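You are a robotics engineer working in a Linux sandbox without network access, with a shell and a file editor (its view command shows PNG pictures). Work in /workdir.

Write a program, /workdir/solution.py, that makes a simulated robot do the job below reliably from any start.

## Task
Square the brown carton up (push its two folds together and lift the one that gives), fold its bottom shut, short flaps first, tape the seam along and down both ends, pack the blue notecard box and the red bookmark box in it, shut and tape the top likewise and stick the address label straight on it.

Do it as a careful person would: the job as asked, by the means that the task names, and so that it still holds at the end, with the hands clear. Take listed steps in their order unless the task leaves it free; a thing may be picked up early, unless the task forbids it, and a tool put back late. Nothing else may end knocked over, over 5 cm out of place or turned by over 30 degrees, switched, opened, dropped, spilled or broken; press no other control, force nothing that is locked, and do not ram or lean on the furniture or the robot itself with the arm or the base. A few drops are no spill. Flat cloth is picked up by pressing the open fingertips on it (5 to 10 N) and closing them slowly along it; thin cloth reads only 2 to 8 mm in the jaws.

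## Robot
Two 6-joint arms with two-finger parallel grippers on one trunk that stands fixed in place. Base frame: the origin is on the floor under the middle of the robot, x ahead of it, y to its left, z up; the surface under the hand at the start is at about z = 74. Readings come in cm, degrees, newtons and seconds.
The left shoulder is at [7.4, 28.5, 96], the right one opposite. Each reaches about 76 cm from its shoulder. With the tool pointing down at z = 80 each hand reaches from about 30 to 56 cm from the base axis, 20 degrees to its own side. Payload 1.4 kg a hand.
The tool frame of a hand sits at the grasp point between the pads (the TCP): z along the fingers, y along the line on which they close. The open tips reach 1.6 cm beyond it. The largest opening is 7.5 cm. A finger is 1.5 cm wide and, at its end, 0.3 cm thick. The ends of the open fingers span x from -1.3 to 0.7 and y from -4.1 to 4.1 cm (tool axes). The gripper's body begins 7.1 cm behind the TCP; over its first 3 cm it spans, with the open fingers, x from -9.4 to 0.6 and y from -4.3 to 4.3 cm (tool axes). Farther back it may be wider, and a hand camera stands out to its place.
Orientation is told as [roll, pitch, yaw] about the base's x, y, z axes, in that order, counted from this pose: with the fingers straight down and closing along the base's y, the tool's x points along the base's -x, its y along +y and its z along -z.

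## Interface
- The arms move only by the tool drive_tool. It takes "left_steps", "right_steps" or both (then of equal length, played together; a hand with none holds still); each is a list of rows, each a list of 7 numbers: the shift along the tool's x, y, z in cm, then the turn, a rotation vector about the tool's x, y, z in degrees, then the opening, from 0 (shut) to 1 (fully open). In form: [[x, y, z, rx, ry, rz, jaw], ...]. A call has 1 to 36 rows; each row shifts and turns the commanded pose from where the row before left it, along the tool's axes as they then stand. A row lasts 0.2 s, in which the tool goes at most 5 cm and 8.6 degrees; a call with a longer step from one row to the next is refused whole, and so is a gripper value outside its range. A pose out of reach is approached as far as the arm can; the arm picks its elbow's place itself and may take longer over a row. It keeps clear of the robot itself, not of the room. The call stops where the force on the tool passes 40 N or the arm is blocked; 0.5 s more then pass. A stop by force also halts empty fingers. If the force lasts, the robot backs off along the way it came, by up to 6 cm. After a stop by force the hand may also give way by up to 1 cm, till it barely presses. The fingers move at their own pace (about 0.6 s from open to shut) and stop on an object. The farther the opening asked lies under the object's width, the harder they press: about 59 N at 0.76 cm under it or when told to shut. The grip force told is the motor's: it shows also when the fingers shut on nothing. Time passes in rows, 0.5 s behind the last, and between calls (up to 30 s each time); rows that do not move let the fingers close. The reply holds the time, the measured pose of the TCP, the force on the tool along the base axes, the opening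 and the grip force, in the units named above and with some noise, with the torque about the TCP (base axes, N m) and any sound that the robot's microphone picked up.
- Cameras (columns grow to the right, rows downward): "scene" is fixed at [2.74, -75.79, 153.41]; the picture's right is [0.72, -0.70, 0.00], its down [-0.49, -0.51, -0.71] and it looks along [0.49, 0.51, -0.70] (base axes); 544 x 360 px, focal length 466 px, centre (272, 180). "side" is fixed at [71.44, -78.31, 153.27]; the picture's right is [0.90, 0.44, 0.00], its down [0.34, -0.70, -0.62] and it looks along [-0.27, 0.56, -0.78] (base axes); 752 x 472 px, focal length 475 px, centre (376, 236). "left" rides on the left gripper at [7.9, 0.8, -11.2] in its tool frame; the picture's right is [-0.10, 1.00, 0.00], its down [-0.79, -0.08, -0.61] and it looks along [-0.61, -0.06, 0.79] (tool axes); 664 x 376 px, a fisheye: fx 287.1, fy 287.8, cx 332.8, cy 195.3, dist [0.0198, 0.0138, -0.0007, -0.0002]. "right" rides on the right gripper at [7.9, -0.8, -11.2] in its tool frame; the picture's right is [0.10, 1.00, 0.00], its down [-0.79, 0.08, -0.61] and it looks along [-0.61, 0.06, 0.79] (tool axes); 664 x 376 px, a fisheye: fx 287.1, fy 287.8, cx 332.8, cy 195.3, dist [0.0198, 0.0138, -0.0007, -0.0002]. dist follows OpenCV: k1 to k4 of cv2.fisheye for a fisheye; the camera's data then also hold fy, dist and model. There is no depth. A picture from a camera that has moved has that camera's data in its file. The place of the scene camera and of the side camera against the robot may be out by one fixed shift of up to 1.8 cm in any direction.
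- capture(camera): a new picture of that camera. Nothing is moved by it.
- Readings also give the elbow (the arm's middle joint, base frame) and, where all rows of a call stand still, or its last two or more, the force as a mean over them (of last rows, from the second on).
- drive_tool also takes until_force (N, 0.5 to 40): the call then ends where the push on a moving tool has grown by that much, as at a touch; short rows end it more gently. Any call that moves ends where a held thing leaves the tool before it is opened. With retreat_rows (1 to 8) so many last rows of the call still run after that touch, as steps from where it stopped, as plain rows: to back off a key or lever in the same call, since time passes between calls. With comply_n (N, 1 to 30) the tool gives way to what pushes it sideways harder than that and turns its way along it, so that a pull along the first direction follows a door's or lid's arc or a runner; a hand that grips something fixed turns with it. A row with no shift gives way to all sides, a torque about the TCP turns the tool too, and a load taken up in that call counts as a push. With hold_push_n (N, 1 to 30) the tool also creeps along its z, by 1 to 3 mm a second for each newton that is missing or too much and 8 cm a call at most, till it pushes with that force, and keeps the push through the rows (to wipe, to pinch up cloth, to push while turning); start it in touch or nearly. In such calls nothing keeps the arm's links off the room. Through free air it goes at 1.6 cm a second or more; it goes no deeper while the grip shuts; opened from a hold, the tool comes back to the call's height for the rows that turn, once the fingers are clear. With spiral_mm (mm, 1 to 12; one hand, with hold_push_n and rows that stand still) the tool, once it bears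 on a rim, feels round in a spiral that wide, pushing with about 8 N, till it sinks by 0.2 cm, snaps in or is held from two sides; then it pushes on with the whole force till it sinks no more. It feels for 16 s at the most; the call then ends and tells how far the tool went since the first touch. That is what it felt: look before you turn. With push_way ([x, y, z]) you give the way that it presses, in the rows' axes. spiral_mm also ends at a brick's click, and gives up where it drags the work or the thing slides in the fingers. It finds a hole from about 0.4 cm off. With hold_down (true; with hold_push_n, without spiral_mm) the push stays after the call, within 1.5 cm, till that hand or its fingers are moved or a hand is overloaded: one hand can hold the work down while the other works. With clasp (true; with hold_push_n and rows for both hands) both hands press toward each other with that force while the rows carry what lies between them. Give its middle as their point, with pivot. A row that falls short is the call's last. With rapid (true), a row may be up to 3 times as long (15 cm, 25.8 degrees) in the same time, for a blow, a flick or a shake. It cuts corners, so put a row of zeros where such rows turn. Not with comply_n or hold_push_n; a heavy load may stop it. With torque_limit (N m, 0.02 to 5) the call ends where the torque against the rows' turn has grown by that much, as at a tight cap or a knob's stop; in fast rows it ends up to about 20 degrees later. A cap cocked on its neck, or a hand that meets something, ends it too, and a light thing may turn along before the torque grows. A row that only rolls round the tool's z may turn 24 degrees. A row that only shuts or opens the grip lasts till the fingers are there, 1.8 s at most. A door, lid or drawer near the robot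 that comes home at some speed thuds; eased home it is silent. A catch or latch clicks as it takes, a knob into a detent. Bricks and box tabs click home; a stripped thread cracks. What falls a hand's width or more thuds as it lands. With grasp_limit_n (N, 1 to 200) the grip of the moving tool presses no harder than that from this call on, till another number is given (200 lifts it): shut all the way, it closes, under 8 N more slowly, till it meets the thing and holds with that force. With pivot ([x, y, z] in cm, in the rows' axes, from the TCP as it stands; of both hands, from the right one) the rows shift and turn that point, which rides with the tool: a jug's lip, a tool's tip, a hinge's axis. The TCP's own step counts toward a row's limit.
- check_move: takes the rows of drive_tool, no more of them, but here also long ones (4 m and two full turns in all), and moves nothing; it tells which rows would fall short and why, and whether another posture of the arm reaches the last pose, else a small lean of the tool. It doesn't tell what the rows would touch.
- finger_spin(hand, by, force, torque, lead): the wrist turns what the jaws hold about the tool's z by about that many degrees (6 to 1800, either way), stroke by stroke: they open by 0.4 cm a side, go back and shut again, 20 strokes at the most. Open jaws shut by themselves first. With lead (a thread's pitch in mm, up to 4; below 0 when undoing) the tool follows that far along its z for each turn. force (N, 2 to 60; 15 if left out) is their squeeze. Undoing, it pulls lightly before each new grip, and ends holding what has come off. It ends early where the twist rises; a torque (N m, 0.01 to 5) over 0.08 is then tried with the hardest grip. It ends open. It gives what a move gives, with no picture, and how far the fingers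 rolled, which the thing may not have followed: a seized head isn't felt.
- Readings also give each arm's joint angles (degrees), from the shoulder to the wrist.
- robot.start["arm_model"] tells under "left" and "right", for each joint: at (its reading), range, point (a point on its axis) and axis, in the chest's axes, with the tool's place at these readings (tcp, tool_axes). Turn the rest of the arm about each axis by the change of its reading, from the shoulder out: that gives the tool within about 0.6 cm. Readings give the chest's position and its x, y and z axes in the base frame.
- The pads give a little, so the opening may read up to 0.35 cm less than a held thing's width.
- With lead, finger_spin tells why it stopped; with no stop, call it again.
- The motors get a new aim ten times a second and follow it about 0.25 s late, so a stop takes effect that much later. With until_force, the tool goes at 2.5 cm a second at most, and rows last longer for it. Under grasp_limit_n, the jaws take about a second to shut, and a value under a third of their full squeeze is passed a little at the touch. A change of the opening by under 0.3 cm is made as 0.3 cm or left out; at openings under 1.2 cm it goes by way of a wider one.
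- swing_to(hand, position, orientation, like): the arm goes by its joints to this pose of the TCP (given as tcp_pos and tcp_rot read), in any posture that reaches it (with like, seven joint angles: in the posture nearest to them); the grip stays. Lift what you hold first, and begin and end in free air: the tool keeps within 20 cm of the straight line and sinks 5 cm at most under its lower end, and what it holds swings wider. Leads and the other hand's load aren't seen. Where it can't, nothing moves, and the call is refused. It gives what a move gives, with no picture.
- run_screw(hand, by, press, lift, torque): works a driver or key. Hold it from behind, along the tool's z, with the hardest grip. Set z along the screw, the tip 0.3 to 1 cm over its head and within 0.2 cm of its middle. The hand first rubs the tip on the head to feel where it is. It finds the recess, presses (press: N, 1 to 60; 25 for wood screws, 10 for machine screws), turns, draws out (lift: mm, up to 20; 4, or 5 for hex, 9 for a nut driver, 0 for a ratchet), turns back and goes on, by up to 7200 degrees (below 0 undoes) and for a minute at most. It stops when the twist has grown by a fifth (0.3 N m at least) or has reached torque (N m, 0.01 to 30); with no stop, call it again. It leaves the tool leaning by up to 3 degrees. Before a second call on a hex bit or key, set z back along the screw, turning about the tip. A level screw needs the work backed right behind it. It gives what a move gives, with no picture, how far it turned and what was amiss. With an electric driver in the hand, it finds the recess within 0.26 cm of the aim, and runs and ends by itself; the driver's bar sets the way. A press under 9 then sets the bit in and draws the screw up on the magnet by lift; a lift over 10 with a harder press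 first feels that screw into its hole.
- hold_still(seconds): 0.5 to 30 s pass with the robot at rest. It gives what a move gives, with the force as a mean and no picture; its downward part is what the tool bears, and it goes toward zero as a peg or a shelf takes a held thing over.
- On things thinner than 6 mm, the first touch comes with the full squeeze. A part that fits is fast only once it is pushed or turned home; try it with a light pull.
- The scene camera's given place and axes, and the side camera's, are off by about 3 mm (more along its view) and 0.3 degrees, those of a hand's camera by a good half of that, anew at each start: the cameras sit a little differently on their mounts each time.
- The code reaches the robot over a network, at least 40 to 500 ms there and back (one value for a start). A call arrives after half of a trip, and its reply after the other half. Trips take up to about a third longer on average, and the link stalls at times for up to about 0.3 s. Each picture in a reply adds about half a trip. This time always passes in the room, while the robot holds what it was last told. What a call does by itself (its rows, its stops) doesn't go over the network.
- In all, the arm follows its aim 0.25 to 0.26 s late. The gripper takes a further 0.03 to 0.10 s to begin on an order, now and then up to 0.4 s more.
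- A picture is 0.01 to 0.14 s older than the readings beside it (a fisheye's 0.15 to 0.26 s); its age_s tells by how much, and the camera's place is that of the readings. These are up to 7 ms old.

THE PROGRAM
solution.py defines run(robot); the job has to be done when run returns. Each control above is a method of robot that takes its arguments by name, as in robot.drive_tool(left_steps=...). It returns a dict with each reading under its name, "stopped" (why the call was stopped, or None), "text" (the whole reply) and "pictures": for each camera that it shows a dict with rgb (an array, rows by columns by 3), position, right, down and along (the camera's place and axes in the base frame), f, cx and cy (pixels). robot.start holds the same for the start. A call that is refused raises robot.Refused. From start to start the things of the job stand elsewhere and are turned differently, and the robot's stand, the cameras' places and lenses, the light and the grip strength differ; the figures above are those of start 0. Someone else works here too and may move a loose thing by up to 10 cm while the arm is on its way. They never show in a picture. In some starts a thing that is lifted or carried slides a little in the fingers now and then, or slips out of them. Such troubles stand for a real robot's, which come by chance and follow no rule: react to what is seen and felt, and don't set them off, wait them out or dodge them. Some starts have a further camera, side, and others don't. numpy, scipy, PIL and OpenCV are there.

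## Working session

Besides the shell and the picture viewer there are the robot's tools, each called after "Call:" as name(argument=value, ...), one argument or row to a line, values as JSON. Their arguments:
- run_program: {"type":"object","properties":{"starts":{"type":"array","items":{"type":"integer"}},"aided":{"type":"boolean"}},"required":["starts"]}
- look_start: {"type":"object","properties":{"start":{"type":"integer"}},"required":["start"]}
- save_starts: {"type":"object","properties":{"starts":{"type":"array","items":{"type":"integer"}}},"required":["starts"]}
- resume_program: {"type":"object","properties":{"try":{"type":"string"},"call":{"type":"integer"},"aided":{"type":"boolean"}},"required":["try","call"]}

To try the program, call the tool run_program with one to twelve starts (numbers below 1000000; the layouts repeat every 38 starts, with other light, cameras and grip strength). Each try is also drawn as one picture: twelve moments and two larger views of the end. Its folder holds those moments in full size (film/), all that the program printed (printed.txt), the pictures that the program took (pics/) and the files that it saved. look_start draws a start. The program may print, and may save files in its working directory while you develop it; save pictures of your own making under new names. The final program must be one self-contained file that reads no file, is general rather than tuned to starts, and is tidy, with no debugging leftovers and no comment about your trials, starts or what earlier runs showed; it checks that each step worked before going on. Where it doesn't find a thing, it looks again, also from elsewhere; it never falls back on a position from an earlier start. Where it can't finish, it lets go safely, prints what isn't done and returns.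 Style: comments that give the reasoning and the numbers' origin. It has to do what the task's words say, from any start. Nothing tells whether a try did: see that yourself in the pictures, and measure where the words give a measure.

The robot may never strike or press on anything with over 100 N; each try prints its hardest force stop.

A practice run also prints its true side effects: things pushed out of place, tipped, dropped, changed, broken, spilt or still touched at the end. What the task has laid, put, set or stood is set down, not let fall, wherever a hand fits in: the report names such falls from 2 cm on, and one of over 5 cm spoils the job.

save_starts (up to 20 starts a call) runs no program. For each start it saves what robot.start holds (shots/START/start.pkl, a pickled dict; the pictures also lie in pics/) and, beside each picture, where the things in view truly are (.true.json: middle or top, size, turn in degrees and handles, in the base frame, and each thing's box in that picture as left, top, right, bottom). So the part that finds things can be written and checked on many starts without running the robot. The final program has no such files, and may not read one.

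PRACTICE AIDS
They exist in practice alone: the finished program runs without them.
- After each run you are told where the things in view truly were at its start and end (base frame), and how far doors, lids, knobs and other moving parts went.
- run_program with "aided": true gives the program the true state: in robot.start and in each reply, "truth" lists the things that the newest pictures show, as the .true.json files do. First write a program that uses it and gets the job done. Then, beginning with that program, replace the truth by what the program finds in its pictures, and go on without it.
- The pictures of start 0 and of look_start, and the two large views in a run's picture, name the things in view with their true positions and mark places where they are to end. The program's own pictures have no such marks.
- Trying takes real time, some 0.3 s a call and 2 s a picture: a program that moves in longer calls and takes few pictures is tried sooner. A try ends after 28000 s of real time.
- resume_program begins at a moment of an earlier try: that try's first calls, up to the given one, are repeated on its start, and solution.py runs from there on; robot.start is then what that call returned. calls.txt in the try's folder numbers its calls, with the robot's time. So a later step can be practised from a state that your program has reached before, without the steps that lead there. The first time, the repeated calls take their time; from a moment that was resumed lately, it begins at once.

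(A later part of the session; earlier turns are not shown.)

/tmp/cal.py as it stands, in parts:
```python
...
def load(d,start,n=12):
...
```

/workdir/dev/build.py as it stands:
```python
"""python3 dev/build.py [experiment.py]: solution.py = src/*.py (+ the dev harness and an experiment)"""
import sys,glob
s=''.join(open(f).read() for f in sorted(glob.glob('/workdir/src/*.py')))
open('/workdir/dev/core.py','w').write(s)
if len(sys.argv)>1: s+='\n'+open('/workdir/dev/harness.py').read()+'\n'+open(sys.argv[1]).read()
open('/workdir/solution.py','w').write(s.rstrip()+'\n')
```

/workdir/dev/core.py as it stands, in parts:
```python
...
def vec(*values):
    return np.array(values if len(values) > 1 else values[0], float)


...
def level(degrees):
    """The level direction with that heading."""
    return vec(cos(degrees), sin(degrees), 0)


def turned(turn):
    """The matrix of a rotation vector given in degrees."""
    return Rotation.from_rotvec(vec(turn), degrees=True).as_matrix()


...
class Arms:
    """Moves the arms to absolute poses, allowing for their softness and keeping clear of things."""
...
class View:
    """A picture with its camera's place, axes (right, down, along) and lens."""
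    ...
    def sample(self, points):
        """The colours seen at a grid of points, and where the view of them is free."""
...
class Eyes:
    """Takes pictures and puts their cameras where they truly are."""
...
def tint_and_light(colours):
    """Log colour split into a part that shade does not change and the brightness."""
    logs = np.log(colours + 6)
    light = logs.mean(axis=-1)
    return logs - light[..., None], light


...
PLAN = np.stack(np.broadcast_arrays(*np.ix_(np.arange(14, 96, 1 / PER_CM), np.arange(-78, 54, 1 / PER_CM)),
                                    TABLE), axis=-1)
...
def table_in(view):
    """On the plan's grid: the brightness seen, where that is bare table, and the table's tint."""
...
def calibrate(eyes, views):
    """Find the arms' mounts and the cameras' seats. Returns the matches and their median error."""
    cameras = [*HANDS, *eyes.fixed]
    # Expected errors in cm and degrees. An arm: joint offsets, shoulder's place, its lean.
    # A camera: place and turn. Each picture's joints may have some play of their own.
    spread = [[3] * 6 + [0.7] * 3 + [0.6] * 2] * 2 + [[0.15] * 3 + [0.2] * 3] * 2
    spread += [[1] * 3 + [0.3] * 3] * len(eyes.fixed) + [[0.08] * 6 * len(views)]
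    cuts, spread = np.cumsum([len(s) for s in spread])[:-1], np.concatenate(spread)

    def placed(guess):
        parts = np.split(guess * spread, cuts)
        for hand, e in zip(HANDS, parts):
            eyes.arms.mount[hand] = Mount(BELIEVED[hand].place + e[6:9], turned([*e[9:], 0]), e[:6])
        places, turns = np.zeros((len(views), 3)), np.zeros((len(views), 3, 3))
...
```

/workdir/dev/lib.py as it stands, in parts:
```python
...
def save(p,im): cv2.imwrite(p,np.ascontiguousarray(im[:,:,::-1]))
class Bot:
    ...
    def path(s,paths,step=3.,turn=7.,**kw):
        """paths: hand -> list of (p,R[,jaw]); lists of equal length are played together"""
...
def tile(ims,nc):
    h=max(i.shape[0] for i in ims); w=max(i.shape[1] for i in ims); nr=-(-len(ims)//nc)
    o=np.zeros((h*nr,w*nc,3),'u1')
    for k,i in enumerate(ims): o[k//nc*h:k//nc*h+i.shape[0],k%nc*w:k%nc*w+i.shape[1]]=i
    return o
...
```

Call:
run_program(
  starts=[5,10,14,18,20,37],
  aided=true,
)

```text
start 5: the program ran to its end; ended at 124 s after 55 calls; force stops 0; side effects: none; picture: runs/054_start5/film.png
truly, at the start (base frame, cm): brown carton middle [44.4, -9.5, 74.2], turned -79.0 degrees; blue notecard box middle [39.5, 9.6, 75.6], turned -91.0 degrees; brown carton inside top [40.3, -10.3, 81.6], turned -79.0 degrees; red bookmark box middle [42.5, 21.4, 75.3], turned -135.0 degrees; address label middle [55.1, 14.3, 81.5], turned -114.0 degrees; brown carton left bottom flap middle [35.8, -7.9, 74.8], turned to 0.0 degrees (shut 90.0, open 0.0); brown carton front bottom flap middle [36.1, -11.2, 74.2], turned to 0.0 degrees (shut 90.0, open 0.0); brown carton left wall middle [43.8, -6.3, 74.8], turned to 2.0 degrees (shut 90.0, open 0.0); brown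 carton back bottom flap middle [38.9, -25.4, 75.1], turned to 0.0 degrees (shut 90.0, open 0.0); brown carton right bottom flap middle [39.9, -28.5, 74.4], turned to -0.0 degrees (shut 90.0, open 0.0); brown carton back wall middle [47.2, -23.7, 75.1], turned to 178.0 degrees (shut 90.0, open 0.0); brown carton left top flap middle [51.7, -4.8, 74.8], turned to 0.0 degrees (shut 90.0, open 0.0); brown carton front top flap middle [52.8, -7.9, 74.2], turned to 0.0 degrees (shut 90.0, open 0.0); brown carton right wall middle [47.8, -27.0, 74.4], turned to 2.0 degrees (shut 90.0, open 0.0); brown carton back top flap middle [55.5, -22.1, 75.1], turned to 0.0 degrees (shut 90.0, open 0.0); teal stream sample card middle [50.1, 73.2, 75.7], turned -89.0 degrees
truly, at the end (base frame, cm): blue notecard box middle [39.5, 9.6, 75.6], turned -91.0 degrees; brown carton inside top [40.3, -10.3, 81.6], turned -79.0 degrees; red bookmark box middle [42.5, 21.4, 75.3], turned -135.0 degrees; address label middle [55.1, 14.3, 81.5], turned -114.0 degrees; brown carton right bottom flap middle [39.9, -28.5, 74.4], turned to -0.0 degrees (shut 90.0, open 0.0); brown carton back bottom flap middle [38.9, -25.4, 75.1], turned to 0.0 degrees (shut 90.0, open 0.0); brown carton right wall middle [47.8, -27.0, 74.4], turned to 2.0 degrees (shut 90.0, open 0.0); red tape gun middle [49.5, -47.6, 76.9], turned 10.0 degrees; brown carton back wall middle [47.2, -23.7, 75.1], turned to 178.0 degrees (shut 90.0, open 0.0); brown carton front bottom flap middle [36.1, -11.2, 74.2], turned to 0.0 degrees (shut 90.0, open 0.0); brown carton left bottom flap middle [35.8, -7.9, 74.8], turned to 0.0 degrees (shut 90.0, open 0.0)
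truly, parts that move: brown carton left bottom flap turns from 90 (shut) to 0 (open) degrees: 0 at the start, 0 to 0 on the way, 0 at the end; brown carton front bottom flap turns from 90 (shut) to 0 (open) degrees: 0 at the start, 0 to 0 on the way, 0 at the end; brown carton left wall turns from 90 (shut) to 0 (open) degrees: 2 at the start, 2 to 2 on the way, 2 at the end; brown carton back bottom flap turns from 90 (shut) to 0 (open) degrees: 0 at the start, 0 to 0 on the way, 0 at the end; brown carton right bottom flap turns from 90 (shut) to 0 (open) degrees: -0 at the start, -0 to -0 on the way, -0 at the end; brown carton back wall turns from 90 (shut) to 0 (open) degrees: 178 at the start, 178 to 178 on the way, 178 at the end; brown carton left top flap turns from 90 (shut) to 0 (open) degrees: 0 at the start, 0 to 0 on the way, 0 at the end; brown carton front top flap turns from 90 (shut) to 0 (open) degrees: 0 at the start, 0 to 0 on the way, 0 at the end

start 10: the program ran to its end; ended at 120 s after 55 calls; force stops 0; side effects: none; picture: runs/054_start10/film.png
truly, at the start (base frame, cm): brown carton middle [50.7, -16.5, 74.2], turned -105.0 degrees; blue notecard box middle [47.1, 4.5, 75.6], turned 78.0 degrees; brown carton inside top [46.6, -15.5, 81.6], turned -105.0 degrees; red bookmark box middle [47.5, 20.5, 75.3], turned 161.0 degrees; address label middle [56.7, 9.0, 81.5], turned -90.0 degrees; brown carton front bottom flap middle [42.5, -14.3, 74.2], turned to 0.0 degrees (shut 90.0, open 0.0); brown carton left bottom flap middle [43.7, -11.3, 74.8], turned to 0.0 degrees (shut 90.0, open 0.0); brown carton back bottom flap middle [38.7, -28.3, 75.1], turned to 0.0 degrees (shut 90.0, open 0.0); teal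 stream sample card middle [50.1, 68.2, 75.7], turned -89.0 degrees; brown carton right bottom flap middle [38.3, -31.6, 74.4], turned to -0.0 degrees (shut 90.0, open 0.0); brown carton left wall middle [51.5, -13.4, 74.8], turned to 2.0 degrees (shut 90.0, open 0.0); brown carton back wall middle [46.9, -30.5, 75.1], turned to 178.0 degrees (shut 90.0, open 0.0); brown carton right wall middle [46.1, -33.7, 74.4], turned to 2.0 degrees (shut 90.0, open 0.0); pink blossom sample card middle [50.1, 76.0, 75.7], turned -90.0 degrees; brown carton left top flap middle [59.4, -15.5, 74.8], turned to 0.0 degrees (shut 90.0, open 0.0); brown carton front top flap middle [58.9, -18.7, 74.2], turned to 0.0 degrees (shut 90.0, open 0.0)
truly, at the end (base frame, cm): blue notecard box middle [47.1, 4.5, 75.6], turned 78.0 degrees; brown carton inside top [46.6, -15.5, 81.6], turned -105.0 degrees; red bookmark box middle [47.5, 20.5, 75.3], turned 161.0 degrees; address label middle [56.7, 9.0, 81.5], turned -90.0 degrees; brown carton right bottom flap middle [38.3, -31.6, 74.4], turned to -0.0 degrees (shut 90.0, open 0.0); brown carton back bottom flap middle [38.7, -28.3, 75.1], turned to 0.0 degrees (shut 90.0, open 0.0); brown carton right wall middle [46.1, -33.7, 74.4], turned to 2.0 degrees (shut 90.0, open 0.0); brown carton back wall middle [46.9, -30.5, 75.1], turned to 178.0 degrees (shut 90.0, open 0.0); red tape gun middle [49.5, -52.6, 76.9], turned 10.0 degrees; brown carton front bottom flap middle [42.5, -14.3, 74.2], turned to 0.0 degrees (shut 90.0, open 0.0)
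truly, parts that move: brown carton front bottom flap turns from 90 (shut) to 0 (open) degrees: 0 at the start, 0 to 0 on the way, 0 at the end; brown carton left bottom flap turns from 90 (shut) to 0 (open) degrees: 0 at the start, 0 to 0 on the way, 0 at the end; brown carton back bottom flap turns from 90 (shut) to 0 (open) degrees: 0 at the start, 0 to 0 on the way, 0 at the end; brown carton right bottom flap turns from 90 (shut) to 0 (open) degrees: -0 at the start, -0 to -0 on the way, -0 at the end; brown carton left wall turns from 90 (shut) to 0 (open) degrees: 2 at the start, 2 to 2 on the way, 2 at the end; brown carton back wall turns from 90 (shut) to 0 (open) degrees: 178 at the start, 178 to 178 on the way, 178 at the end; brown carton right wall turns from 90 (shut) to 0 (open) degrees: 2 at the start, 2 to 2 on the way, 2 at the end; brown carton left top flap turns from 90 (shut) to 0 (open) degrees: 0 at the start, 0 to 0 on the way, 0 at the end

start 14: the program ran to its end; ended at 116 s after 55 calls; force stops 0; side effects: none; picture: runs/054_start14/film.png
truly, at the start (base frame, cm): brown carton middle [44.2, -19.2, 74.2], turned -86.0 degrees; blue notecard box middle [48.5, 23.1, 75.6], turned -79.0 degrees; brown carton inside top [40.0, -19.4, 81.6], turned -86.0 degrees; red bookmark box middle [44.9, 4.0, 75.3], turned -4.0 degrees; address label middle [64.1, 6.6, 81.5], turned -102.0 degrees; brown carton left bottom flap middle [35.9, -16.4, 74.8], turned to 0.0 degrees (shut 90.0, open 0.0); brown carton front bottom flap middle [35.7, -19.7, 74.2], turned to 0.0 degrees (shut 90.0, open 0.0); brown carton left wall middle [44.0, -15.9, 74.8], turned to 2.0 degrees (shut 90.0, open 0.0); brown carton back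 bottom flap middle [36.6, -34.2, 75.1], turned to 0.0 degrees (shut 90.0, open 0.0); brown carton left top flap middle [52.1, -15.4, 74.8], turned to 0.0 degrees (shut 90.0, open 0.0); brown carton back wall middle [45.1, -33.6, 75.1], turned to 178.0 degrees (shut 90.0, open 0.0); brown carton front top flap middle [52.7, -18.6, 74.2], turned to 0.0 degrees (shut 90.0, open 0.0); brown carton back top flap middle [53.6, -33.1, 75.1], turned to 0.0 degrees (shut 90.0, open 0.0); teal stream sample card middle [50.1, 68.2, 75.7], turned -89.0 degrees; red tape gun middle [49.5, -52.6, 76.9], turned 10.0 degrees; label feeder middle [67.5, 5.9, 77.7], turned -102.0 degrees
truly, at the end (base frame, cm): brown carton middle [44.2, -19.2, 74.2], turned -86.0 degrees; blue notecard box middle [48.5, 23.1, 75.6], turned -79.0 degrees; brown carton inside top [40.0, -19.4, 81.6], turned -86.0 degrees; red bookmark box middle [44.9, 4.0, 75.3], turned -4.0 degrees; address label middle [64.1, 6.6, 81.5], turned -102.0 degrees; brown carton back bottom flap middle [36.6, -34.2, 75.1], turned to 0.0 degrees (shut 90.0, open 0.0); brown carton right bottom flap middle [37.2, -37.4, 74.4], turned to -0.0 degrees (shut 90.0, open 0.0); brown carton front bottom flap middle [35.7, -19.7, 74.2], turned to 0.0 degrees (shut 90.0, open 0.0); brown carton back wall middle [45.1, -33.6, 75.1], turned to 178.0 degrees (shut 90.0, open 0.0); brown carton left bottom flap middle [35.9, -16.4, 74.8], turned to 0.0 degrees (shut 90.0, open 0.0); red tape gun middle [49.5, -52.6, 76.9], turned 10.0 degrees; brown carton left wall middle [44.0, -15.9, 74.8], turned to 2.0 degrees (shut 90.0, open 0.0); brown carton back top flap middle [53.6, -33.1, 75.1], turned to 0.0 degrees (shut 90.0,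 open 0.0)
truly, parts that move: brown carton left bottom flap turns from 90 (shut) to 0 (open) degrees: 0 at the start, 0 to 0 on the way, 0 at the end; brown carton front bottom flap turns from 90 (shut) to 0 (open) degrees: 0 at the start, 0 to 0 on the way, 0 at the end; brown carton left wall turns from 90 (shut) to 0 (open) degrees: 2 at the start, 2 to 2 on the way, 2 at the end; brown carton back bottom flap turns from 90 (shut) to 0 (open) degrees: 0 at the start, 0 to 0 on the way, 0 at the end; brown carton left top flap turns from 90 (shut) to 0 (open) degrees: 0 at the start, 0 to 0 on the way, 0 at the end; brown carton back wall turns from 90 (shut) to 0 (open) degrees: 178 at the start, 178 to 178 on the way, 178 at the end; brown carton front top flap turns from 90 (shut) to 0 (open) degrees: 0 at the start, 0 to 0 on the way, 0 at the end; brown carton back top flap turns from 90 (shut) to 0 (open) degrees: 0 at the start, 0 to 0 on the way, 0 at the end

start 18: the program ran to its end; ended at 113 s after 55 calls; force stops 0; side effects: none; picture: runs/054_start18/film.png
truly, at the start (base frame, cm): brown carton middle [45.7, -18.2, 74.2], turned 1.0 degrees; blue notecard box middle [44.0, 5.3, 75.6], turned -154.0 degrees; brown carton inside top [45.8, -22.4, 81.6], turned 1.0 degrees; red bookmark box middle [40.8, 20.9, 75.3], turned 110.0 degrees; address label middle [59.3, 10.5, 81.5], turned -69.0 degrees; brown carton left wall middle [42.4, -18.3, 74.8], turned to 2.0 degrees (shut 90.0, open 0.0); brown carton left top flap middle [42.3, -10.2, 74.8], turned to 0.0 degrees (shut 90.0, open 0.0); brown carton left bottom flap middle [42.6, -26.4, 74.8], turned to 0.0 degrees (shut 90.0, open 0.0); brown carton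 front top flap middle [45.5, -9.7, 74.2], turned to 0.0 degrees (shut 90.0, open 0.0); brown carton front bottom flap middle [45.9, -26.7, 74.2], turned to 0.0 degrees (shut 90.0, open 0.0); label feeder middle [62.5, 11.8, 77.7], turned -69.0 degrees; brown carton back top flap middle [60.0, -9.4, 75.1], turned to 0.0 degrees (shut 90.0, open 0.0); brown carton back wall middle [60.2, -17.9, 75.1], turned to 178.0 degrees (shut 90.0, open 0.0); brown carton back bottom flap middle [60.3, -26.4, 75.1], turned to 0.0 degrees (shut 90.0, open 0.0); brown carton right top flap middle [63.3, -9.8, 74.4], turned to -0.0 degrees (shut 90.0, open 0.0); red tape gun middle [49.5, -47.6, 76.9], turned 10.0 degrees
truly, at the end (base frame, cm): brown carton middle [45.7, -18.2, 74.2], turned 1.0 degrees; blue notecard box middle [44.0, 5.3, 75.6], turned -154.0 degrees; brown carton inside top [45.8, -22.4, 81.6], turned 1.0 degrees; red bookmark box middle [40.8, 20.9, 75.3], turned 110.0 degrees; address label middle [59.3, 10.5, 81.5], turned -69.0 degrees; brown carton left bottom flap middle [42.6, -26.4, 74.8], turned to 0.0 degrees (shut 90.0, open 0.0); brown carton front bottom flap middle [45.9, -26.7, 74.2], turned to 0.0 degrees (shut 90.0, open 0.0); brown carton left wall middle [42.4, -18.3, 74.8], turned to 2.0 degrees (shut 90.0, open 0.0); red tape gun middle [49.5, -47.6, 76.9], turned 10.0 degrees
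truly, parts that move: brown carton left wall turns from 90 (shut) to 0 (open) degrees: 2 at the start, 2 to 2 on the way, 2 at the end; brown carton left top flap turns from 90 (shut) to 0 (open) degrees: 0 at the start, 0 to 0 on the way, 0 at the end; brown carton left bottom flap turns from 90 (shut) to 0 (open) degrees: 0 at the start, 0 to 0 on the way, 0 at the end; brown carton front top flap turns from 90 (shut) to 0 (open) degrees: 0 at the start, 0 to 0 on the way, 0 at the end; brown carton front bottom flap turns from 90 (shut) to 0 (open) degrees: 0 at the start, 0 to 0 on the way, 0 at the end; brown carton back top flap turns from 90 (shut) to 0 (open) degrees: 0 at the start, 0 to 0 on the way, 0 at the end; brown carton back wall turns from 90 (shut) to 0 (open) degrees: 178 at the start, 178 to 178 on the way, 178 at the end; brown carton back bottom flap turns from 90 (shut) to 0 (open) degrees: 0 at the start, 0 to 0 on the way, 0 at the end

start 20: the program ran to its end; ended at 122 s after 55 calls; force stops 0; side effects: none; picture: runs/054_start20/film.png
truly, at the start (base frame, cm): brown carton middle [53.1, -29.7, 74.2], turned -158.0 degrees; blue notecard box middle [44.4, 0.8, 75.6], turned -13.0 degrees; brown carton inside top [51.6, -25.8, 81.6], turned -158.0 degrees; red bookmark box middle [56.6, 19.6, 75.3], turned -91.0 degrees; address label middle [60.2, 3.7, 81.5], turned -67.0 degrees; brown carton back bottom flap middle [36.5, -27.3, 75.1], turned to 0.0 degrees (shut 90.0, open 0.0); brown carton right bottom flap middle [33.6, -28.9, 74.4], turned to -0.0 degrees (shut 90.0, open 0.0); brown carton back wall middle [39.7, -35.2, 75.1], turned to 178.0 degrees (shut 90.0, open 0.0); brown carton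 right wall middle [36.7, -36.4, 74.4], turned to 2.0 degrees (shut 90.0, open 0.0); brown carton front bottom flap middle [49.9, -21.8, 74.2], turned to 0.0 degrees (shut 90.0, open 0.0); brown carton right top flap middle [39.7, -43.9, 74.4], turned to -0.0 degrees (shut 90.0, open 0.0); brown carton back top flap middle [42.9, -43.1, 75.1], turned to 0.0 degrees (shut 90.0, open 0.0); brown carton left bottom flap middle [53.1, -21.0, 74.8], turned to 0.0 degrees (shut 90.0, open 0.0); brown carton left wall middle [56.2, -28.5, 74.8], turned to 2.0 degrees (shut 90.0, open 0.0); brown carton front top flap middle [56.3, -37.6, 74.2], turned to 0.0 degrees (shut 90.0, open 0.0); label feeder middle [63.4, 5.1, 77.7], turned -67.0 degrees
truly, at the end (base frame, cm): brown carton middle [53.1, -29.7, 74.2], turned -158.0 degrees; blue notecard box middle [44.4, 0.8, 75.6], turned -13.0 degrees; brown carton inside top [51.6, -25.8, 81.6], turned -158.0 degrees; red bookmark box middle [56.6, 19.6, 75.3], turned -91.0 degrees; address label middle [60.2, 3.7, 81.5], turned -67.0 degrees; brown carton right bottom flap middle [33.6, -28.9, 74.4], turned to -0.0 degrees (shut 90.0, open 0.0); brown carton right wall middle [36.7, -36.4, 74.4], turned to 2.0 degrees (shut 90.0, open 0.0); brown carton back bottom flap middle [36.5, -27.3, 75.1], turned to 0.0 degrees (shut 90.0, open 0.0); brown carton back wall middle [39.7, -35.2, 75.1], turned to 178.0 degrees (shut 90.0, open 0.0); brown carton right top flap middle [39.7, -43.9, 74.4], turned to -0.0 degrees (shut 90.0, open 0.0); brown carton back top flap middle [42.9, -43.1, 75.1], turned to 0.0 degrees (shut 90.0, open 0.0); red tape gun middle [49.5, -57.6, 76.9], turned 10.0 degrees; brown carton front bottom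 flap middle [49.9, -21.8, 74.2], turned to 0.0 degrees (shut 90.0, open 0.0)
truly, parts that move: brown carton back bottom flap turns from 90 (shut) to 0 (open) degrees: 0 at the start, 0 to 0 on the way, 0 at the end; brown carton right bottom flap turns from 90 (shut) to 0 (open) degrees: -0 at the start, -0 to -0 on the way, -0 at the end; brown carton back wall turns from 90 (shut) to 0 (open) degrees: 178 at the start, 178 to 178 on the way, 178 at the end; brown carton right wall turns from 90 (shut) to 0 (open) degrees: 2 at the start, 2 to 2 on the way, 2 at the end; brown carton front bottom flap turns from 90 (shut) to 0 (open) degrees: 0 at the start, 0 to 0 on the way, 0 at the end; brown carton right top flap turns from 90 (shut) to 0 (open) degrees: -0 at the start, -0 to -0 on the way, -0 at the end; brown carton back top flap turns from 90 (shut) to 0 (open) degrees: 0 at the start, 0 to 0 on the way, 0 at the end; brown carton left bottom flap turns from 90 (shut) to 0 (open) degrees: 0 at the start, 0 to 0 on the way, 0 at the end

start 37: the program ran to its end; ended at 136 s after 55 calls; force stops 0; side effects: none; picture: runs/054_start37/film.png
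truly, at the start (base frame, cm): brown carton middle [31.4, -11.2, 74.2], turned -74.0 degrees; blue notecard box middle [38.3, 11.3, 75.6], turned 95.0 degrees; brown carton inside top [27.4, -12.4, 81.6], turned -74.0 degrees; red bookmark box middle [29.6, 25.5, 75.3], turned 134.0 degrees; address label middle [52.0, 12.9, 81.5], turned -98.0 degrees; brown carton left wall middle [30.5, -8.0, 74.8], turned to 2.0 degrees (shut 90.0, open 0.0); brown carton left bottom flap middle [22.7, -10.3, 74.8], turned to 0.0 degrees (shut 90.0, open 0.0); brown carton left top flap middle [38.3, -5.8, 74.8], turned to 0.0 degrees (shut 90.0, open 0.0); brown carton front bottom flap middle [23.3, -13.6, 74.2], turned to 0.0 degrees (shut 90.0, open 0.0); brown carton front top flap middle [39.6, -8.8, 74.2], turned to 0.0 degrees (shut 90.0, open 0.0); brown carton back wall middle [35.5, -25.1, 75.1], turned to 178.0 degrees (shut 90.0, open 0.0); brown carton back bottom flap middle [27.3, -27.5, 75.1], turned to 0.0 degrees (shut 90.0, open 0.0); brown carton back top flap middle [43.7, -22.7, 75.1], turned to 0.0 degrees (shut 90.0, open 0.0); brown carton right wall middle [36.4, -28.2, 74.4], turned to 2.0 degrees (shut 90.0, open 0.0); brown carton right bottom flap middle [28.6, -30.5, 74.4], turned to -0.0 degrees (shut 90.0, open 0.0); label feeder middle [55.4, 12.4, 77.7], turned -98.0 degrees
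truly, at the end (base frame, cm): brown carton middle [31.4, -11.2, 74.2], turned -74.0 degrees; blue notecard box middle [38.3, 11.3, 75.6], turned 95.0 degrees; brown carton inside top [27.4, -12.4, 81.6], turned -74.0 degrees; red bookmark box middle [29.6, 25.5, 75.3], turned 134.0 degrees; address label middle [52.0, 12.9, 81.5], turned -98.0 degrees; brown carton right bottom flap middle [28.6, -30.5, 74.4], turned to -0.0 degrees (shut 90.0, open 0.0); brown carton back bottom flap middle [27.3, -27.5, 75.1], turned to 0.0 degrees (shut 90.0, open 0.0); brown carton right wall middle [36.4, -28.2, 74.4], turned to 2.0 degrees (shut 90.0, open 0.0); brown carton back wall middle [35.5, -25.1, 75.1], turned to 178.0 degrees (shut 90.0, open 0.0); red tape gun middle [39.5, -47.6, 76.9], turned 10.0 degrees; brown carton front bottom flap middle [23.3, -13.6, 74.2], turned to 0.0 degrees (shut 90.0, open 0.0); brown carton left bottom flap middle [22.7, -10.3, 74.8], turned to 0.0 degrees (shut 90.0, open 0.0); brown carton back top flap middle [43.7, -22.7, 75.1], turned to 0.0 degrees (shut 90.0, open 0.0); brown carton left wall middle [30.5, -8.0, 74.8], turned to 2.0 degrees (shut 90.0, open 0.0)
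truly, parts that move: brown carton left wall turns from 90 (shut) to 0 (open) degrees: 2 at the start, 2 to 2 on the way, 2 at the end; brown carton left bottom flap turns from 90 (shut) to 0 (open) degrees: 0 at the start, 0 to 0 on the way, 0 at the end; brown carton left top flap turns from 90 (shut) to 0 (open) degrees: 0 at the start, 0 to 0 on the way, 0 at the end; brown carton front bottom flap turns from 90 (shut) to 0 (open) degrees: 0 at the start, 0 to 0 on the way, 0 at the end; brown carton front top flap turns from 90 (shut) to 0 (open) degrees: 0 at the start, 0 to 0 on the way, 0 at the end; brown carton back wall turns from 90 (shut) to 0 (open) degrees: 178 at the start, 178 to 178 on the way, 178 at the end; brown carton back bottom flap turns from 90 (shut) to 0 (open) degrees: 0 at the start, 0 to 0 on the way, 0 at the end; brown carton back top flap turns from 90 (shut) to 0 (open) degrees: 0 at the start, 0 to 0 on the way, 0 at the end
```

```bash
cd /workdir; for d in runs/054_*; do echo $d; cat $d/log.txt | tr -d '\n' | sed 's/array//g; s/  */ /g' | cut -c1-420; echo; done
```

```text
runs/054_start10
(2339, np.float64(0.019524754873575002)){'left': Mount(place=([ 5.61, 30.08, 96.05]), turn=([[ 1. , -0. , -0.01], [-0. , 1. , -0. ], [ 0.01, 0. , 1. ]]), offsets=([ 0.51, -0.12, -0.07, -3.18, -1.09, 1.31])), 'right': Mount(place=([ 5.57, -29.67, 95.85]), turn=([[ 1. , 0. , -0.01], [ 0. , 1. , 0. ], [ 0.01, -0. , 1. ]]), offsets=([ 0.3 , -0.1 , -0.26, -3.03, -1.32, -1.8 ]))}

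runs/054_start14
(1941, np.float64(0.026117270384933205)){'left': Mount(place=([ 6.74, 30.02, 95.77]), turn=([[ 1. , 0. , -0.02], [ 0. , 1. , 0. ], [ 0.02, -0. , 1. ]]), offsets=([-0.05, -0.07, 0.53, 2.26, 0.26, 1.01])), 'right': Mount(place=([ 6.08, -29.77, 95.32]), turn=([[ 1. , 0. , -0.01], [ 0. , 1. , 0. ], [ 0.01, -0. , 1. ]]), offsets=([-0.19, -0.24, -0.7 , 2.21, 0.46, -0.31]))}

runs/054_start18
(1422, np.float64(0.026065823648482773)){'left': Mount(place=([ 5.25, 30.06, 95.98]), turn=([[ 1. , 0. , -0.02], [ 0. , 1. , 0. ], [ 0.02, -0. , 1. ]]), offsets=([-0.26, -0.04, 0.13, -2.65, 0.54, -3.63])), 'right': Mount(place=([ 6.84, -29.92, 95.32]), turn=([[ 1. , 0. , -0.01], [ 0. , 1. , 0. ], [ 0.01, -0. , 1. ]]), offsets=([ 0.76, -0.37, -0.22, 1.42, -2.4 , -1.27]))}

runs/054_start20
(1328, np.float64(0.025977965277287844)){'left': Mount(place=([ 5.82, 30.35, 95.83]), turn=([[ 1. , -0. , -0.02], [-0. , 1. , -0.01], [ 0.02, 0.01, 1. ]]), offsets=([ 1.1 , 0.09, 0.28, -0.34, -3.57, 1.47])), 'right': Mount(place=([ 6.18, -30.27, 95.64]), turn=([[ 1. , 0. , -0.02], [ 0. , 1. , 0. ], [ 0.02, -0. , 1. ]]), offsets=([-1.21, 0.25, 0.1 , 1.05, 3.37, -0.91]))}

runs/054_start37
(2073, np.float64(0.026338891693843444)){'left': Mount(place=([ 6.25, 30.23, 95.8 ]), turn=([[ 1. , -0. , -0.02], [-0. , 1. , -0. ], [ 0.02, 0. , 1. ]]), offsets=([ 0.35, -0.02, 0.24, 0.28, -0.2 , -1.24])), 'right': Mount(place=([ 5.26, -30.22, 95.91]), turn=([[ 1. , 0. , -0.01], [ 0. , 1. , 0. ], [ 0.01, -0. , 1. ]]), offsets=([ 0.18, -0.37, 0.31, -3. , 0.43, 1.82]))}

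runs/054_start5
(1916, np.float64(0.020716245886038584)){'left': Mount(place=([ 5.95, 30.05, 95.85]), turn=([[ 1. , -0. , -0.01], [-0. , 1. , -0. ], [ 0.01, 0. , 1. ]]), offsets=([ 0.27, -0.37, 0.01, 0.09, -0.47, -1.33])), 'right': Mount(place=([ 5.96, -30.12, 95.68]), turn=([[ 1. , -0. , -0.02], [-0. , 1. , -0. ], [ 0.02, 0. , 1. ]]), offsets=([-0.14, 0.21, 0.61, -0.9 , 0.53, 0.1 ]))}
```

```bash
cd /workdir && sed -i 's/\[\[3\] \* 6 + \[0.7\] \* 3 + \[0.6\] \* 2\] \* 2/[[3] * 6 + [0.7] * 3 + [1] * 2] * 2/' src/20_eyes.py && python3 dev/build.py && cat > dev/data.py <<'E'
"""calibrated survey views of saved runs"""
import sys,pickle,glob,os,json; sys.path.insert(0,'/workdir/dev')
from core import *
import lib
np.set_printoptions(precision=2,suppress=True,linewidth=170)
class Fake:
    def __init__(s,start): s.start=pickle.load(open(f'/workdir/shots/{start%38}/start.pkl','rb'))
def survey(d):
    start=int(d.split('start')[-1]); f=d+'/cal.pkl'
    r=Fake(start); a=Arms(r); e=Eyes(r,a)
    if os.path.exists(f): T,V,a.mount,e.seat=pickle.load(open(f,'rb'))
    else: T,V,e.told=pickle.load(open(d+'/views.pkl','rb'))
    W=[]
    for v in V: w=View.__new__(View); w.__dict__.update(v); W.append(w)
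    if not os.path.exists(f):
        e.seat=dict(e.told); calibrate(e,W); pickle.dump((T,[w.__dict__ for w in W],a.mount,e.seat),open(f,'wb'))
    return T,W,e
E
python3 - <<'E'
import sys; sys.path.insert(0,'/workdir/dev')
from data import *
ims=[]
for d in sorted(glob.glob('runs/054_*')):
    T,V,e=survey(d)
    for k in (0,3,13):
        im=V[k].rgb.copy(); cs,_=cv2.findContours(V[k].hidden,cv2.RETR_LIST,cv2.CHAIN_APPROX_NONE); cv2.drawContours(im,cs,-1,(0,255,0),1); ims.append(cv2.resize(im,None,fx=.7,fy=.7,interpolation=cv2.INTER_AREA))
lib.save('v/a.png',lib.tile(ims,3))
E
```

```text
(no output)
```

View /workdir/v/a.png

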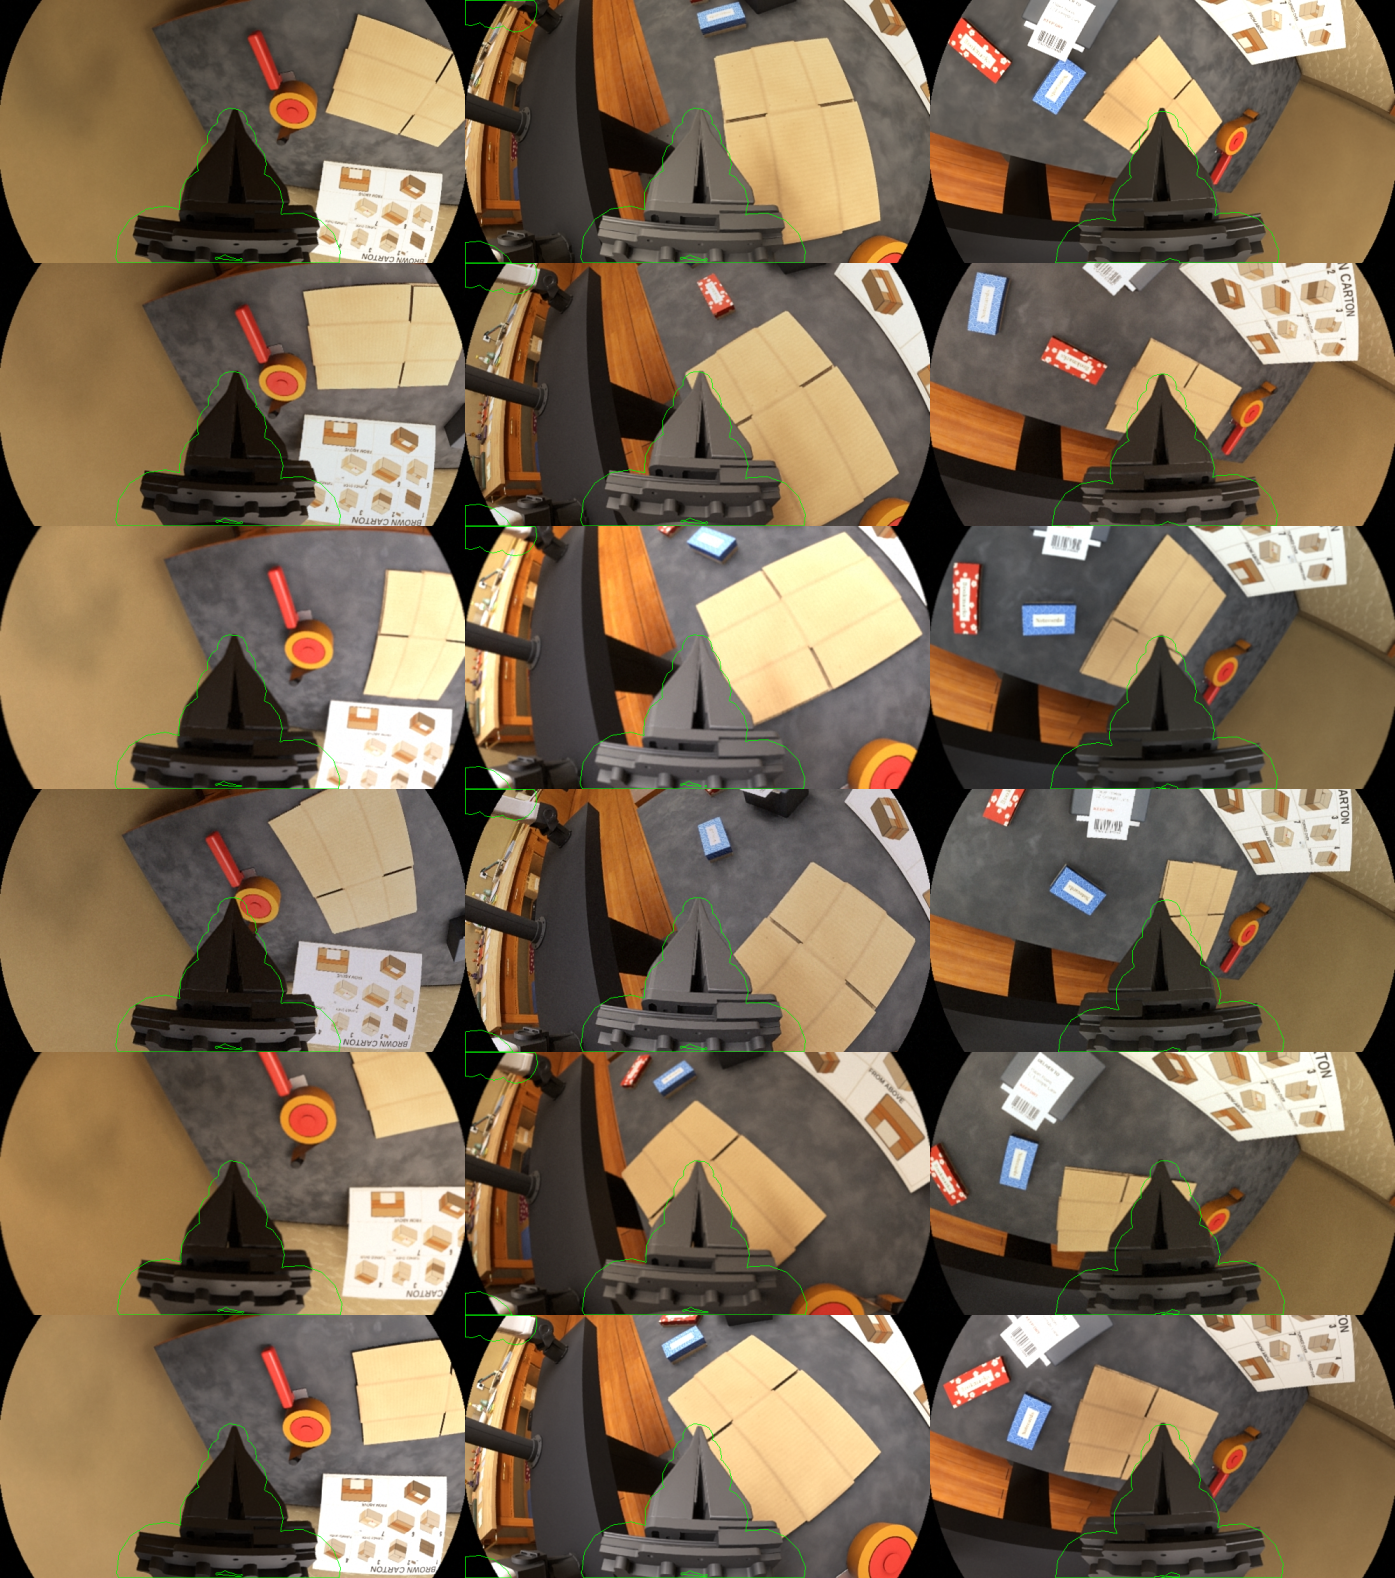

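```bash
cd /workdir && python3 - <<'E'
import sys; sys.path.insert(0,'/workdir/dev')
from data import *
import collections
S=collections.defaultdict(list); U=[]
def rect(c,yaw,sx,sy,z):
    a,b=np.meshgrid(np.linspace(-sx/2,sx/2,12),np.linspace(-sy/2,sy/2,12)); return vec(c[0],c[1],z)+a[...,None]*level(yaw)+b[...,None]*level(yaw+90)
for d in sorted(glob.glob('runs/054_*')):
    T,V,e=survey(d)
    for v in V:
        l,bare,us=table_in(v)
        if bare.sum()<300: print('no table',d,v.camera); continue
        ml=np.median(l[bare]); U.append([*us,ml,bare.sum()])
        t=T['brown carton']; c=vec(t['centre'])+7.2*level(t['yaw']); g=T['red tape gun']; G=turned(Z*10)
        sets={'card':rect(c,t['yaw'],32,21,75),'handle':rect(vec(g['centre'])+G@vec(-9,-1.7,0),10,8,1.5,77.8),'hub':rect(vec(g['centre'])+G@vec(4.3,.9,0),10,4,4,79.7),'roll':rect(vec(g['centre'])+G@vec(4.3,5.5,0),10,1.5,.4,79.4)}
        for n,k in(('blue notecard box','blue'),('red bookmark box','red'),('address label','label')):
            t=T[n]; sets[k]=rect(t['centre'],t['yaw'],t['size'][0]-1,t['size'][1]-1,t['centre'][2]+t['size'][2]/2)
        for k,p in sets.items():
            col,fr=v.sample(p); ti,li=tint_and_light(col[fr]); ti=ti-us
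            S[k].append(np.c_[ti[:,0]-ti[:,1],ti[:,1]-ti[:,2],li-ml,col[fr].max(-1)])
        ti,li=tint_and_light(v.sample(PLAN)[0][bare][::50]); ti-=us; S['table'].append(np.c_[ti[:,0]-ti[:,1],ti[:,1]-ti[:,2],li-ml,0*li])
print(np.percentile(U,[0,5,50,95,100],axis=0))
im=np.full((700,1200,3),255,'u1'); cols={'card':(200,150,60),'handle':(255,0,255),'hub':(120,0,0),'roll':(255,120,0),'blue':(0,0,255),'red':(255,0,0),'label':(0,200,0),'table':(0,0,0)}
for k in cols:
    a=np.concatenate(S[k]); print(k,len(a),np.percentile(a,[2,50,98],axis=0).T.round(2).tolist())
    for x,y,l,_ in a[np.random.permutation(len(a))[:2500]]:
        cv2.circle(im,(int(200+x*250),int(500-y*250)),0,cols[k],-1); cv2.circle(im,(int(900+(x+y)*120),int(500-l*200)),0,cols[k],-1)
for g in np.arange(-.5,2,.5): cv2.line(im,(int(200+g*250),0),(int(200+g*250),700),(200,200,200)); cv2.line(im,(0,int(500-g*250)),(700,int(500-g*250)),(200,200,200))
lib.save('v/a.png',im)
E
```

```text
[[   -0.09    -0.02    -0.11     4.14  6974.  ]
 [   -0.01    -0.02    -0.1      4.33  9405.2 ]
 [    0.05    -0.      -0.05     4.7  15876.  ]
 [    0.1      0.01     0.01     4.88 30826.75]
 [    0.11     0.04     0.05     4.94 43502.  ]]
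card 8602 [[-0.04, 0.1, 0.2], [0.17, 0.29, 0.36], [0.31, 0.6, 0.84], [172.7, 229.71, 255.0]]
handle 4255 [[0.37, 0.91, 1.39], [0.02, 0.11, 0.24], [-0.39, 0.21, 0.62], [147.51, 218.33, 255.0]]
hub 5814 [[0.64, 1.12, 1.46], [0.06, 0.21, 0.68], [-0.45, 0.06, 0.36], [170.23, 224.2, 255.0]]
roll 7488 [[0.1, 0.32, 0.44], [0.66, 1.02, 1.18], [0.08, 0.31, 0.46], [186.96, 227.82, 255.0]]
blue 9988 [[-0.33, -0.21, 0.0], [-0.38, -0.16, 0.04], [-0.08, 0.65, 1.1], [101.37, 240.99, 255.0]]
red 8314 [[-0.08, 0.3, 1.03], [-0.06, 0.07, 0.31], [-0.05, 0.49, 1.11], [165.98, 238.65, 255.0]]
label 9377 [[-0.1, -0.05, 0.02], [-0.09, -0.04, 0.02], [-0.14, 0.77, 1.21], [90.64, 249.27, 255.0]]
table 36520 [[-0.04, -0.0, 0.02], [-0.05, -0.0, 0.03], [-0.32, -0.0, 0.25], [0.0, 0.0, 0.0]]
```

View /workdir/v/a.png

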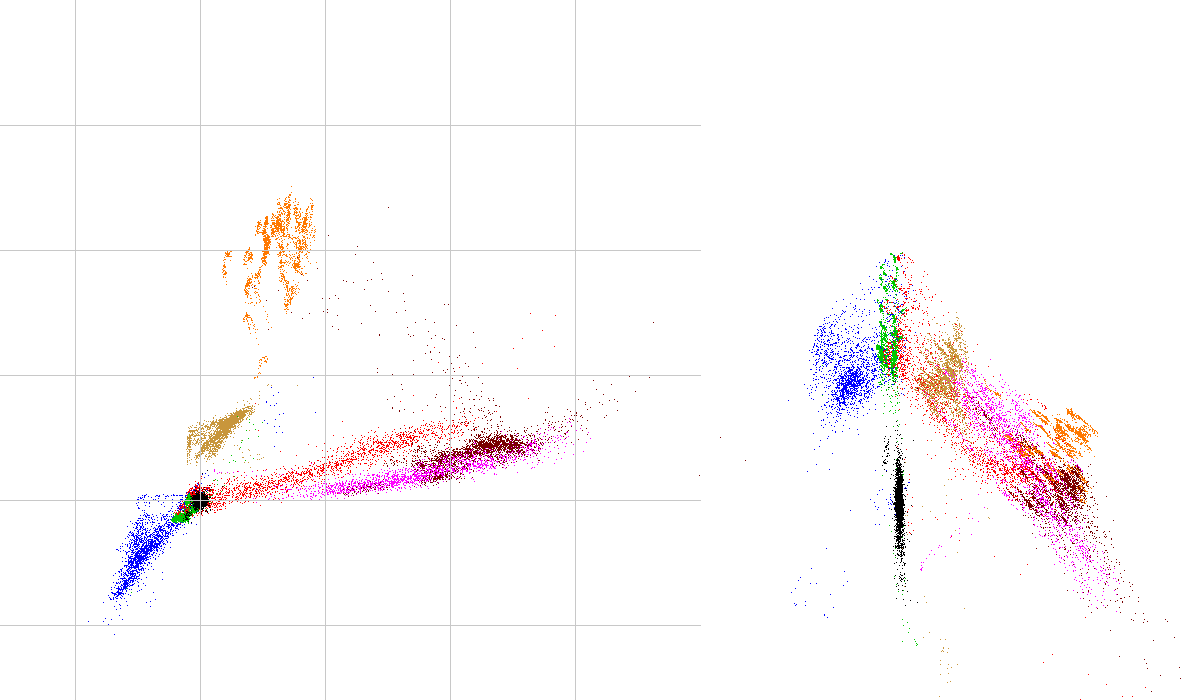

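```bash
cd /workdir && python3 - <<'E'
import sys; sys.path.insert(0,'/workdir/dev')
from data import *
ims=[]
for d in sorted(glob.glob('runs/054_*')):
    T,V,e=survey(d); C=[];B=0;N=0
    for v in V:
        l,bare,us=table_in(v); col,fr=v.sample(PLAN); r=PLAN-v.place; fr&=-r[...,2]>.5*np.linalg.norm(r,axis=-1)
        col=col/np.exp(us+np.median(l[bare]))*100; col[~fr]=np.nan; C.append(col); B=B+bare*fr; N=N+fr
    m=np.nan_to_num(np.nanmedian(C,0)); ims+=[np.clip(m,0,255).astype('u1')[::-1,::-1],np.repeat((B/np.maximum(N,1)*255*(N>1)).astype('u1')[::-1,::-1,None],3,2)]
lib.save('v/a.png',lib.tile(ims,4))
for n,t in T.items(): print({k:v for k,v in t.items() if k!='box'})
E
```

```text
{'name': 'brown carton', 'centre': [44.4, -9.5, 74.2], 'size': [21.0, 9.6, 0.4], 'yaw': -79.0, 'tilt': 0, 'foot_top_z': [74.0, 74.3]}
{'name': 'blue notecard box', 'centre': [39.5, 9.6, 75.6], 'size': [5.4, 9.6, 3.2], 'yaw': -91.0, 'tilt': 0, 'foot_top_z': [74.0, 77.2]}
{'name': 'brown carton inside', 'top': [40.3, -10.3, 81.6], 'size': [19.8, 13.3], 'yaw': -79.0}
{'name': 'red bookmark box', 'centre': [42.5, 21.4, 75.3], 'size': [4.6, 12.0, 2.6], 'yaw': -135.0, 'tilt': 0, 'foot_top_z': [74.0, 76.6]}
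{'name': 'address label', 'centre': [55.1, 14.3, 81.5], 'size': [6.4, 9.6, 0.0], 'yaw': -114.0, 'tilt': 0, 'foot_top_z': [81.4, 81.6]}
{'name': 'brown carton left bottom flap', 'centre': [35.8, -7.9, 74.8], 'handles': [[33.5, -10.7, 74.9]], 'moves': 'turns', 'axis': [0.19, -0.98, 0.03], 'pivot': [39.4, -7.2, 74.8], 'now': 0.0, 'shut_open': [90.0, 0.0]}
{'name': 'brown carton front bottom flap', 'centre': [36.1, -11.2, 74.2], 'handles': [[32.6, -8.4, 74.2]], 'moves': 'turns', 'axis': [-0.19, 0.98, 0.0], 'pivot': [39.7, -10.5, 74.2], 'now': 0.0, 'shut_open': [90.0, 0.0]}
{'name': 'brown carton left wall', 'centre': [43.8, -6.3, 74.8], 'moves': 'turns', 'axis': [-0.98, -0.19, 0.0], 'pivot': [45.2, -13.4, 74.9], 'now': 2.0, 'shut_open': [90.0, 0.0]}
{'name': 'brown carton back bottom flap', 'centre': [38.9, -25.4, 75.1], 'handles': [[36.7, -29.3, 75.1]], 'moves': 'turns', 'axis': [0.19, -0.98, 0.0], 'pivot': [42.5, -24.7, 75.1], 'now': 0.0, 'shut_open': [90.0, 0.0]}
{'name': 'brown carton right bottom flap', 'centre': [39.9, -28.5, 74.4], 'handles': [[36.6, -26.8, 74.3]], 'moves': 'turns', 'axis': [-0.19, 0.98, -0.03], 'pivot': [43.5, -27.8, 74.4], 'now': -0.0, 'shut_open': [90.0, 0.0]}
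{'name': 'brown carton back wall', 'centre': [47.2, -23.7, 75.1], 'moves': 'turns', 'axis': [-0.98, -0.19, 0.0], 'pivot': [49.2, -34.1, 74.9], 'now': 178.0, 'shut_open': [90.0, 0.0]}
{'name': 'brown carton left top flap', 'centre': [51.7, -4.8, 74.8], 'handles': [[54.5, -4.2, 74.8]], 'moves': 'turns', 'axis': [-0.19, 0.98, -0.03], 'pivot': [48.1, -5.5, 74.8], 'now': 0.0, 'shut_open': [90.0, 0.0]}
{'name': 'brown carton front top flap', 'centre': [52.8, -7.9, 74.2], 'handles': [[55.6, -7.3, 74.2]], 'moves': 'turns', 'axis': [0.19, -0.98, 0.0], 'pivot': [49.1, -8.6, 74.2], 'now': 0.0, 'shut_open': [90.0, 0.0]}
{'name': 'brown carton right wall', 'centre': [47.8, -27.0, 74.4], 'moves': 'turns', 'axis': [-0.98, -0.19, 0.0], 'pivot': [46.4, -19.8, 74.3], 'now': 2.0, 'shut_open': [90.0, 0.0]}
{'name': 'brown carton back top flap', 'centre': [55.5, -22.1, 75.1], 'handles': [[58.3, -21.6, 75.1]], 'moves': 'turns', 'axis': [-0.19, 0.98, 0.0], 'pivot': [51.9, -22.8, 75.1], 'now': 0.0, 'shut_open': [90.0, 0.0]}
{'name': 'teal stream sample card', 'centre': [50.1, 73.2, 75.7], 'size': [4.8, 17.0, 0.3], 'yaw': -89.0, 'tilt': 0, 'foot_top_z': [75.6, 75.9]}
{'name': 'label feeder', 'centre': [58.3, 12.8, 77.7], 'size': [12.0, 11.8, 7.5], 'yaw': -114.0, 'tilt': 0, 'foot_top_z': [74.0, 81.5]}
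{'name': 'red tape gun', 'centre': [49.5, -47.6, 76.9], 'size': [30.7, 12.5, 5.8], 'yaw': 10.0, 'tilt': 0, 'foot_top_z': [74.0, 79.8], 'handles': [[40.6, -50.9, 76.9]]}
{'name': 'brown carton right top flap', 'centre': [55.8, -25.4, 74.4], 'handles': [[58.6, -24.8, 74.4]], 'moves': 'turns', 'axis': [0.19, -0.98, 0.03], 'pivot': [52.2, -26.1, 74.4], 'now': -0.0, 'shut_open': [90.0, 0.0]}
{'name': 'carton leaflet', 'centre': [84.2, -20.5, 87.3], 'size': [42.0, 19.3, 26.5], 'yaw': -88.0, 'tilt': 0, 'foot_top_z': [74.0, 100.5]}<stdin>:9: RuntimeWarning: All-NaN slice encountered
```

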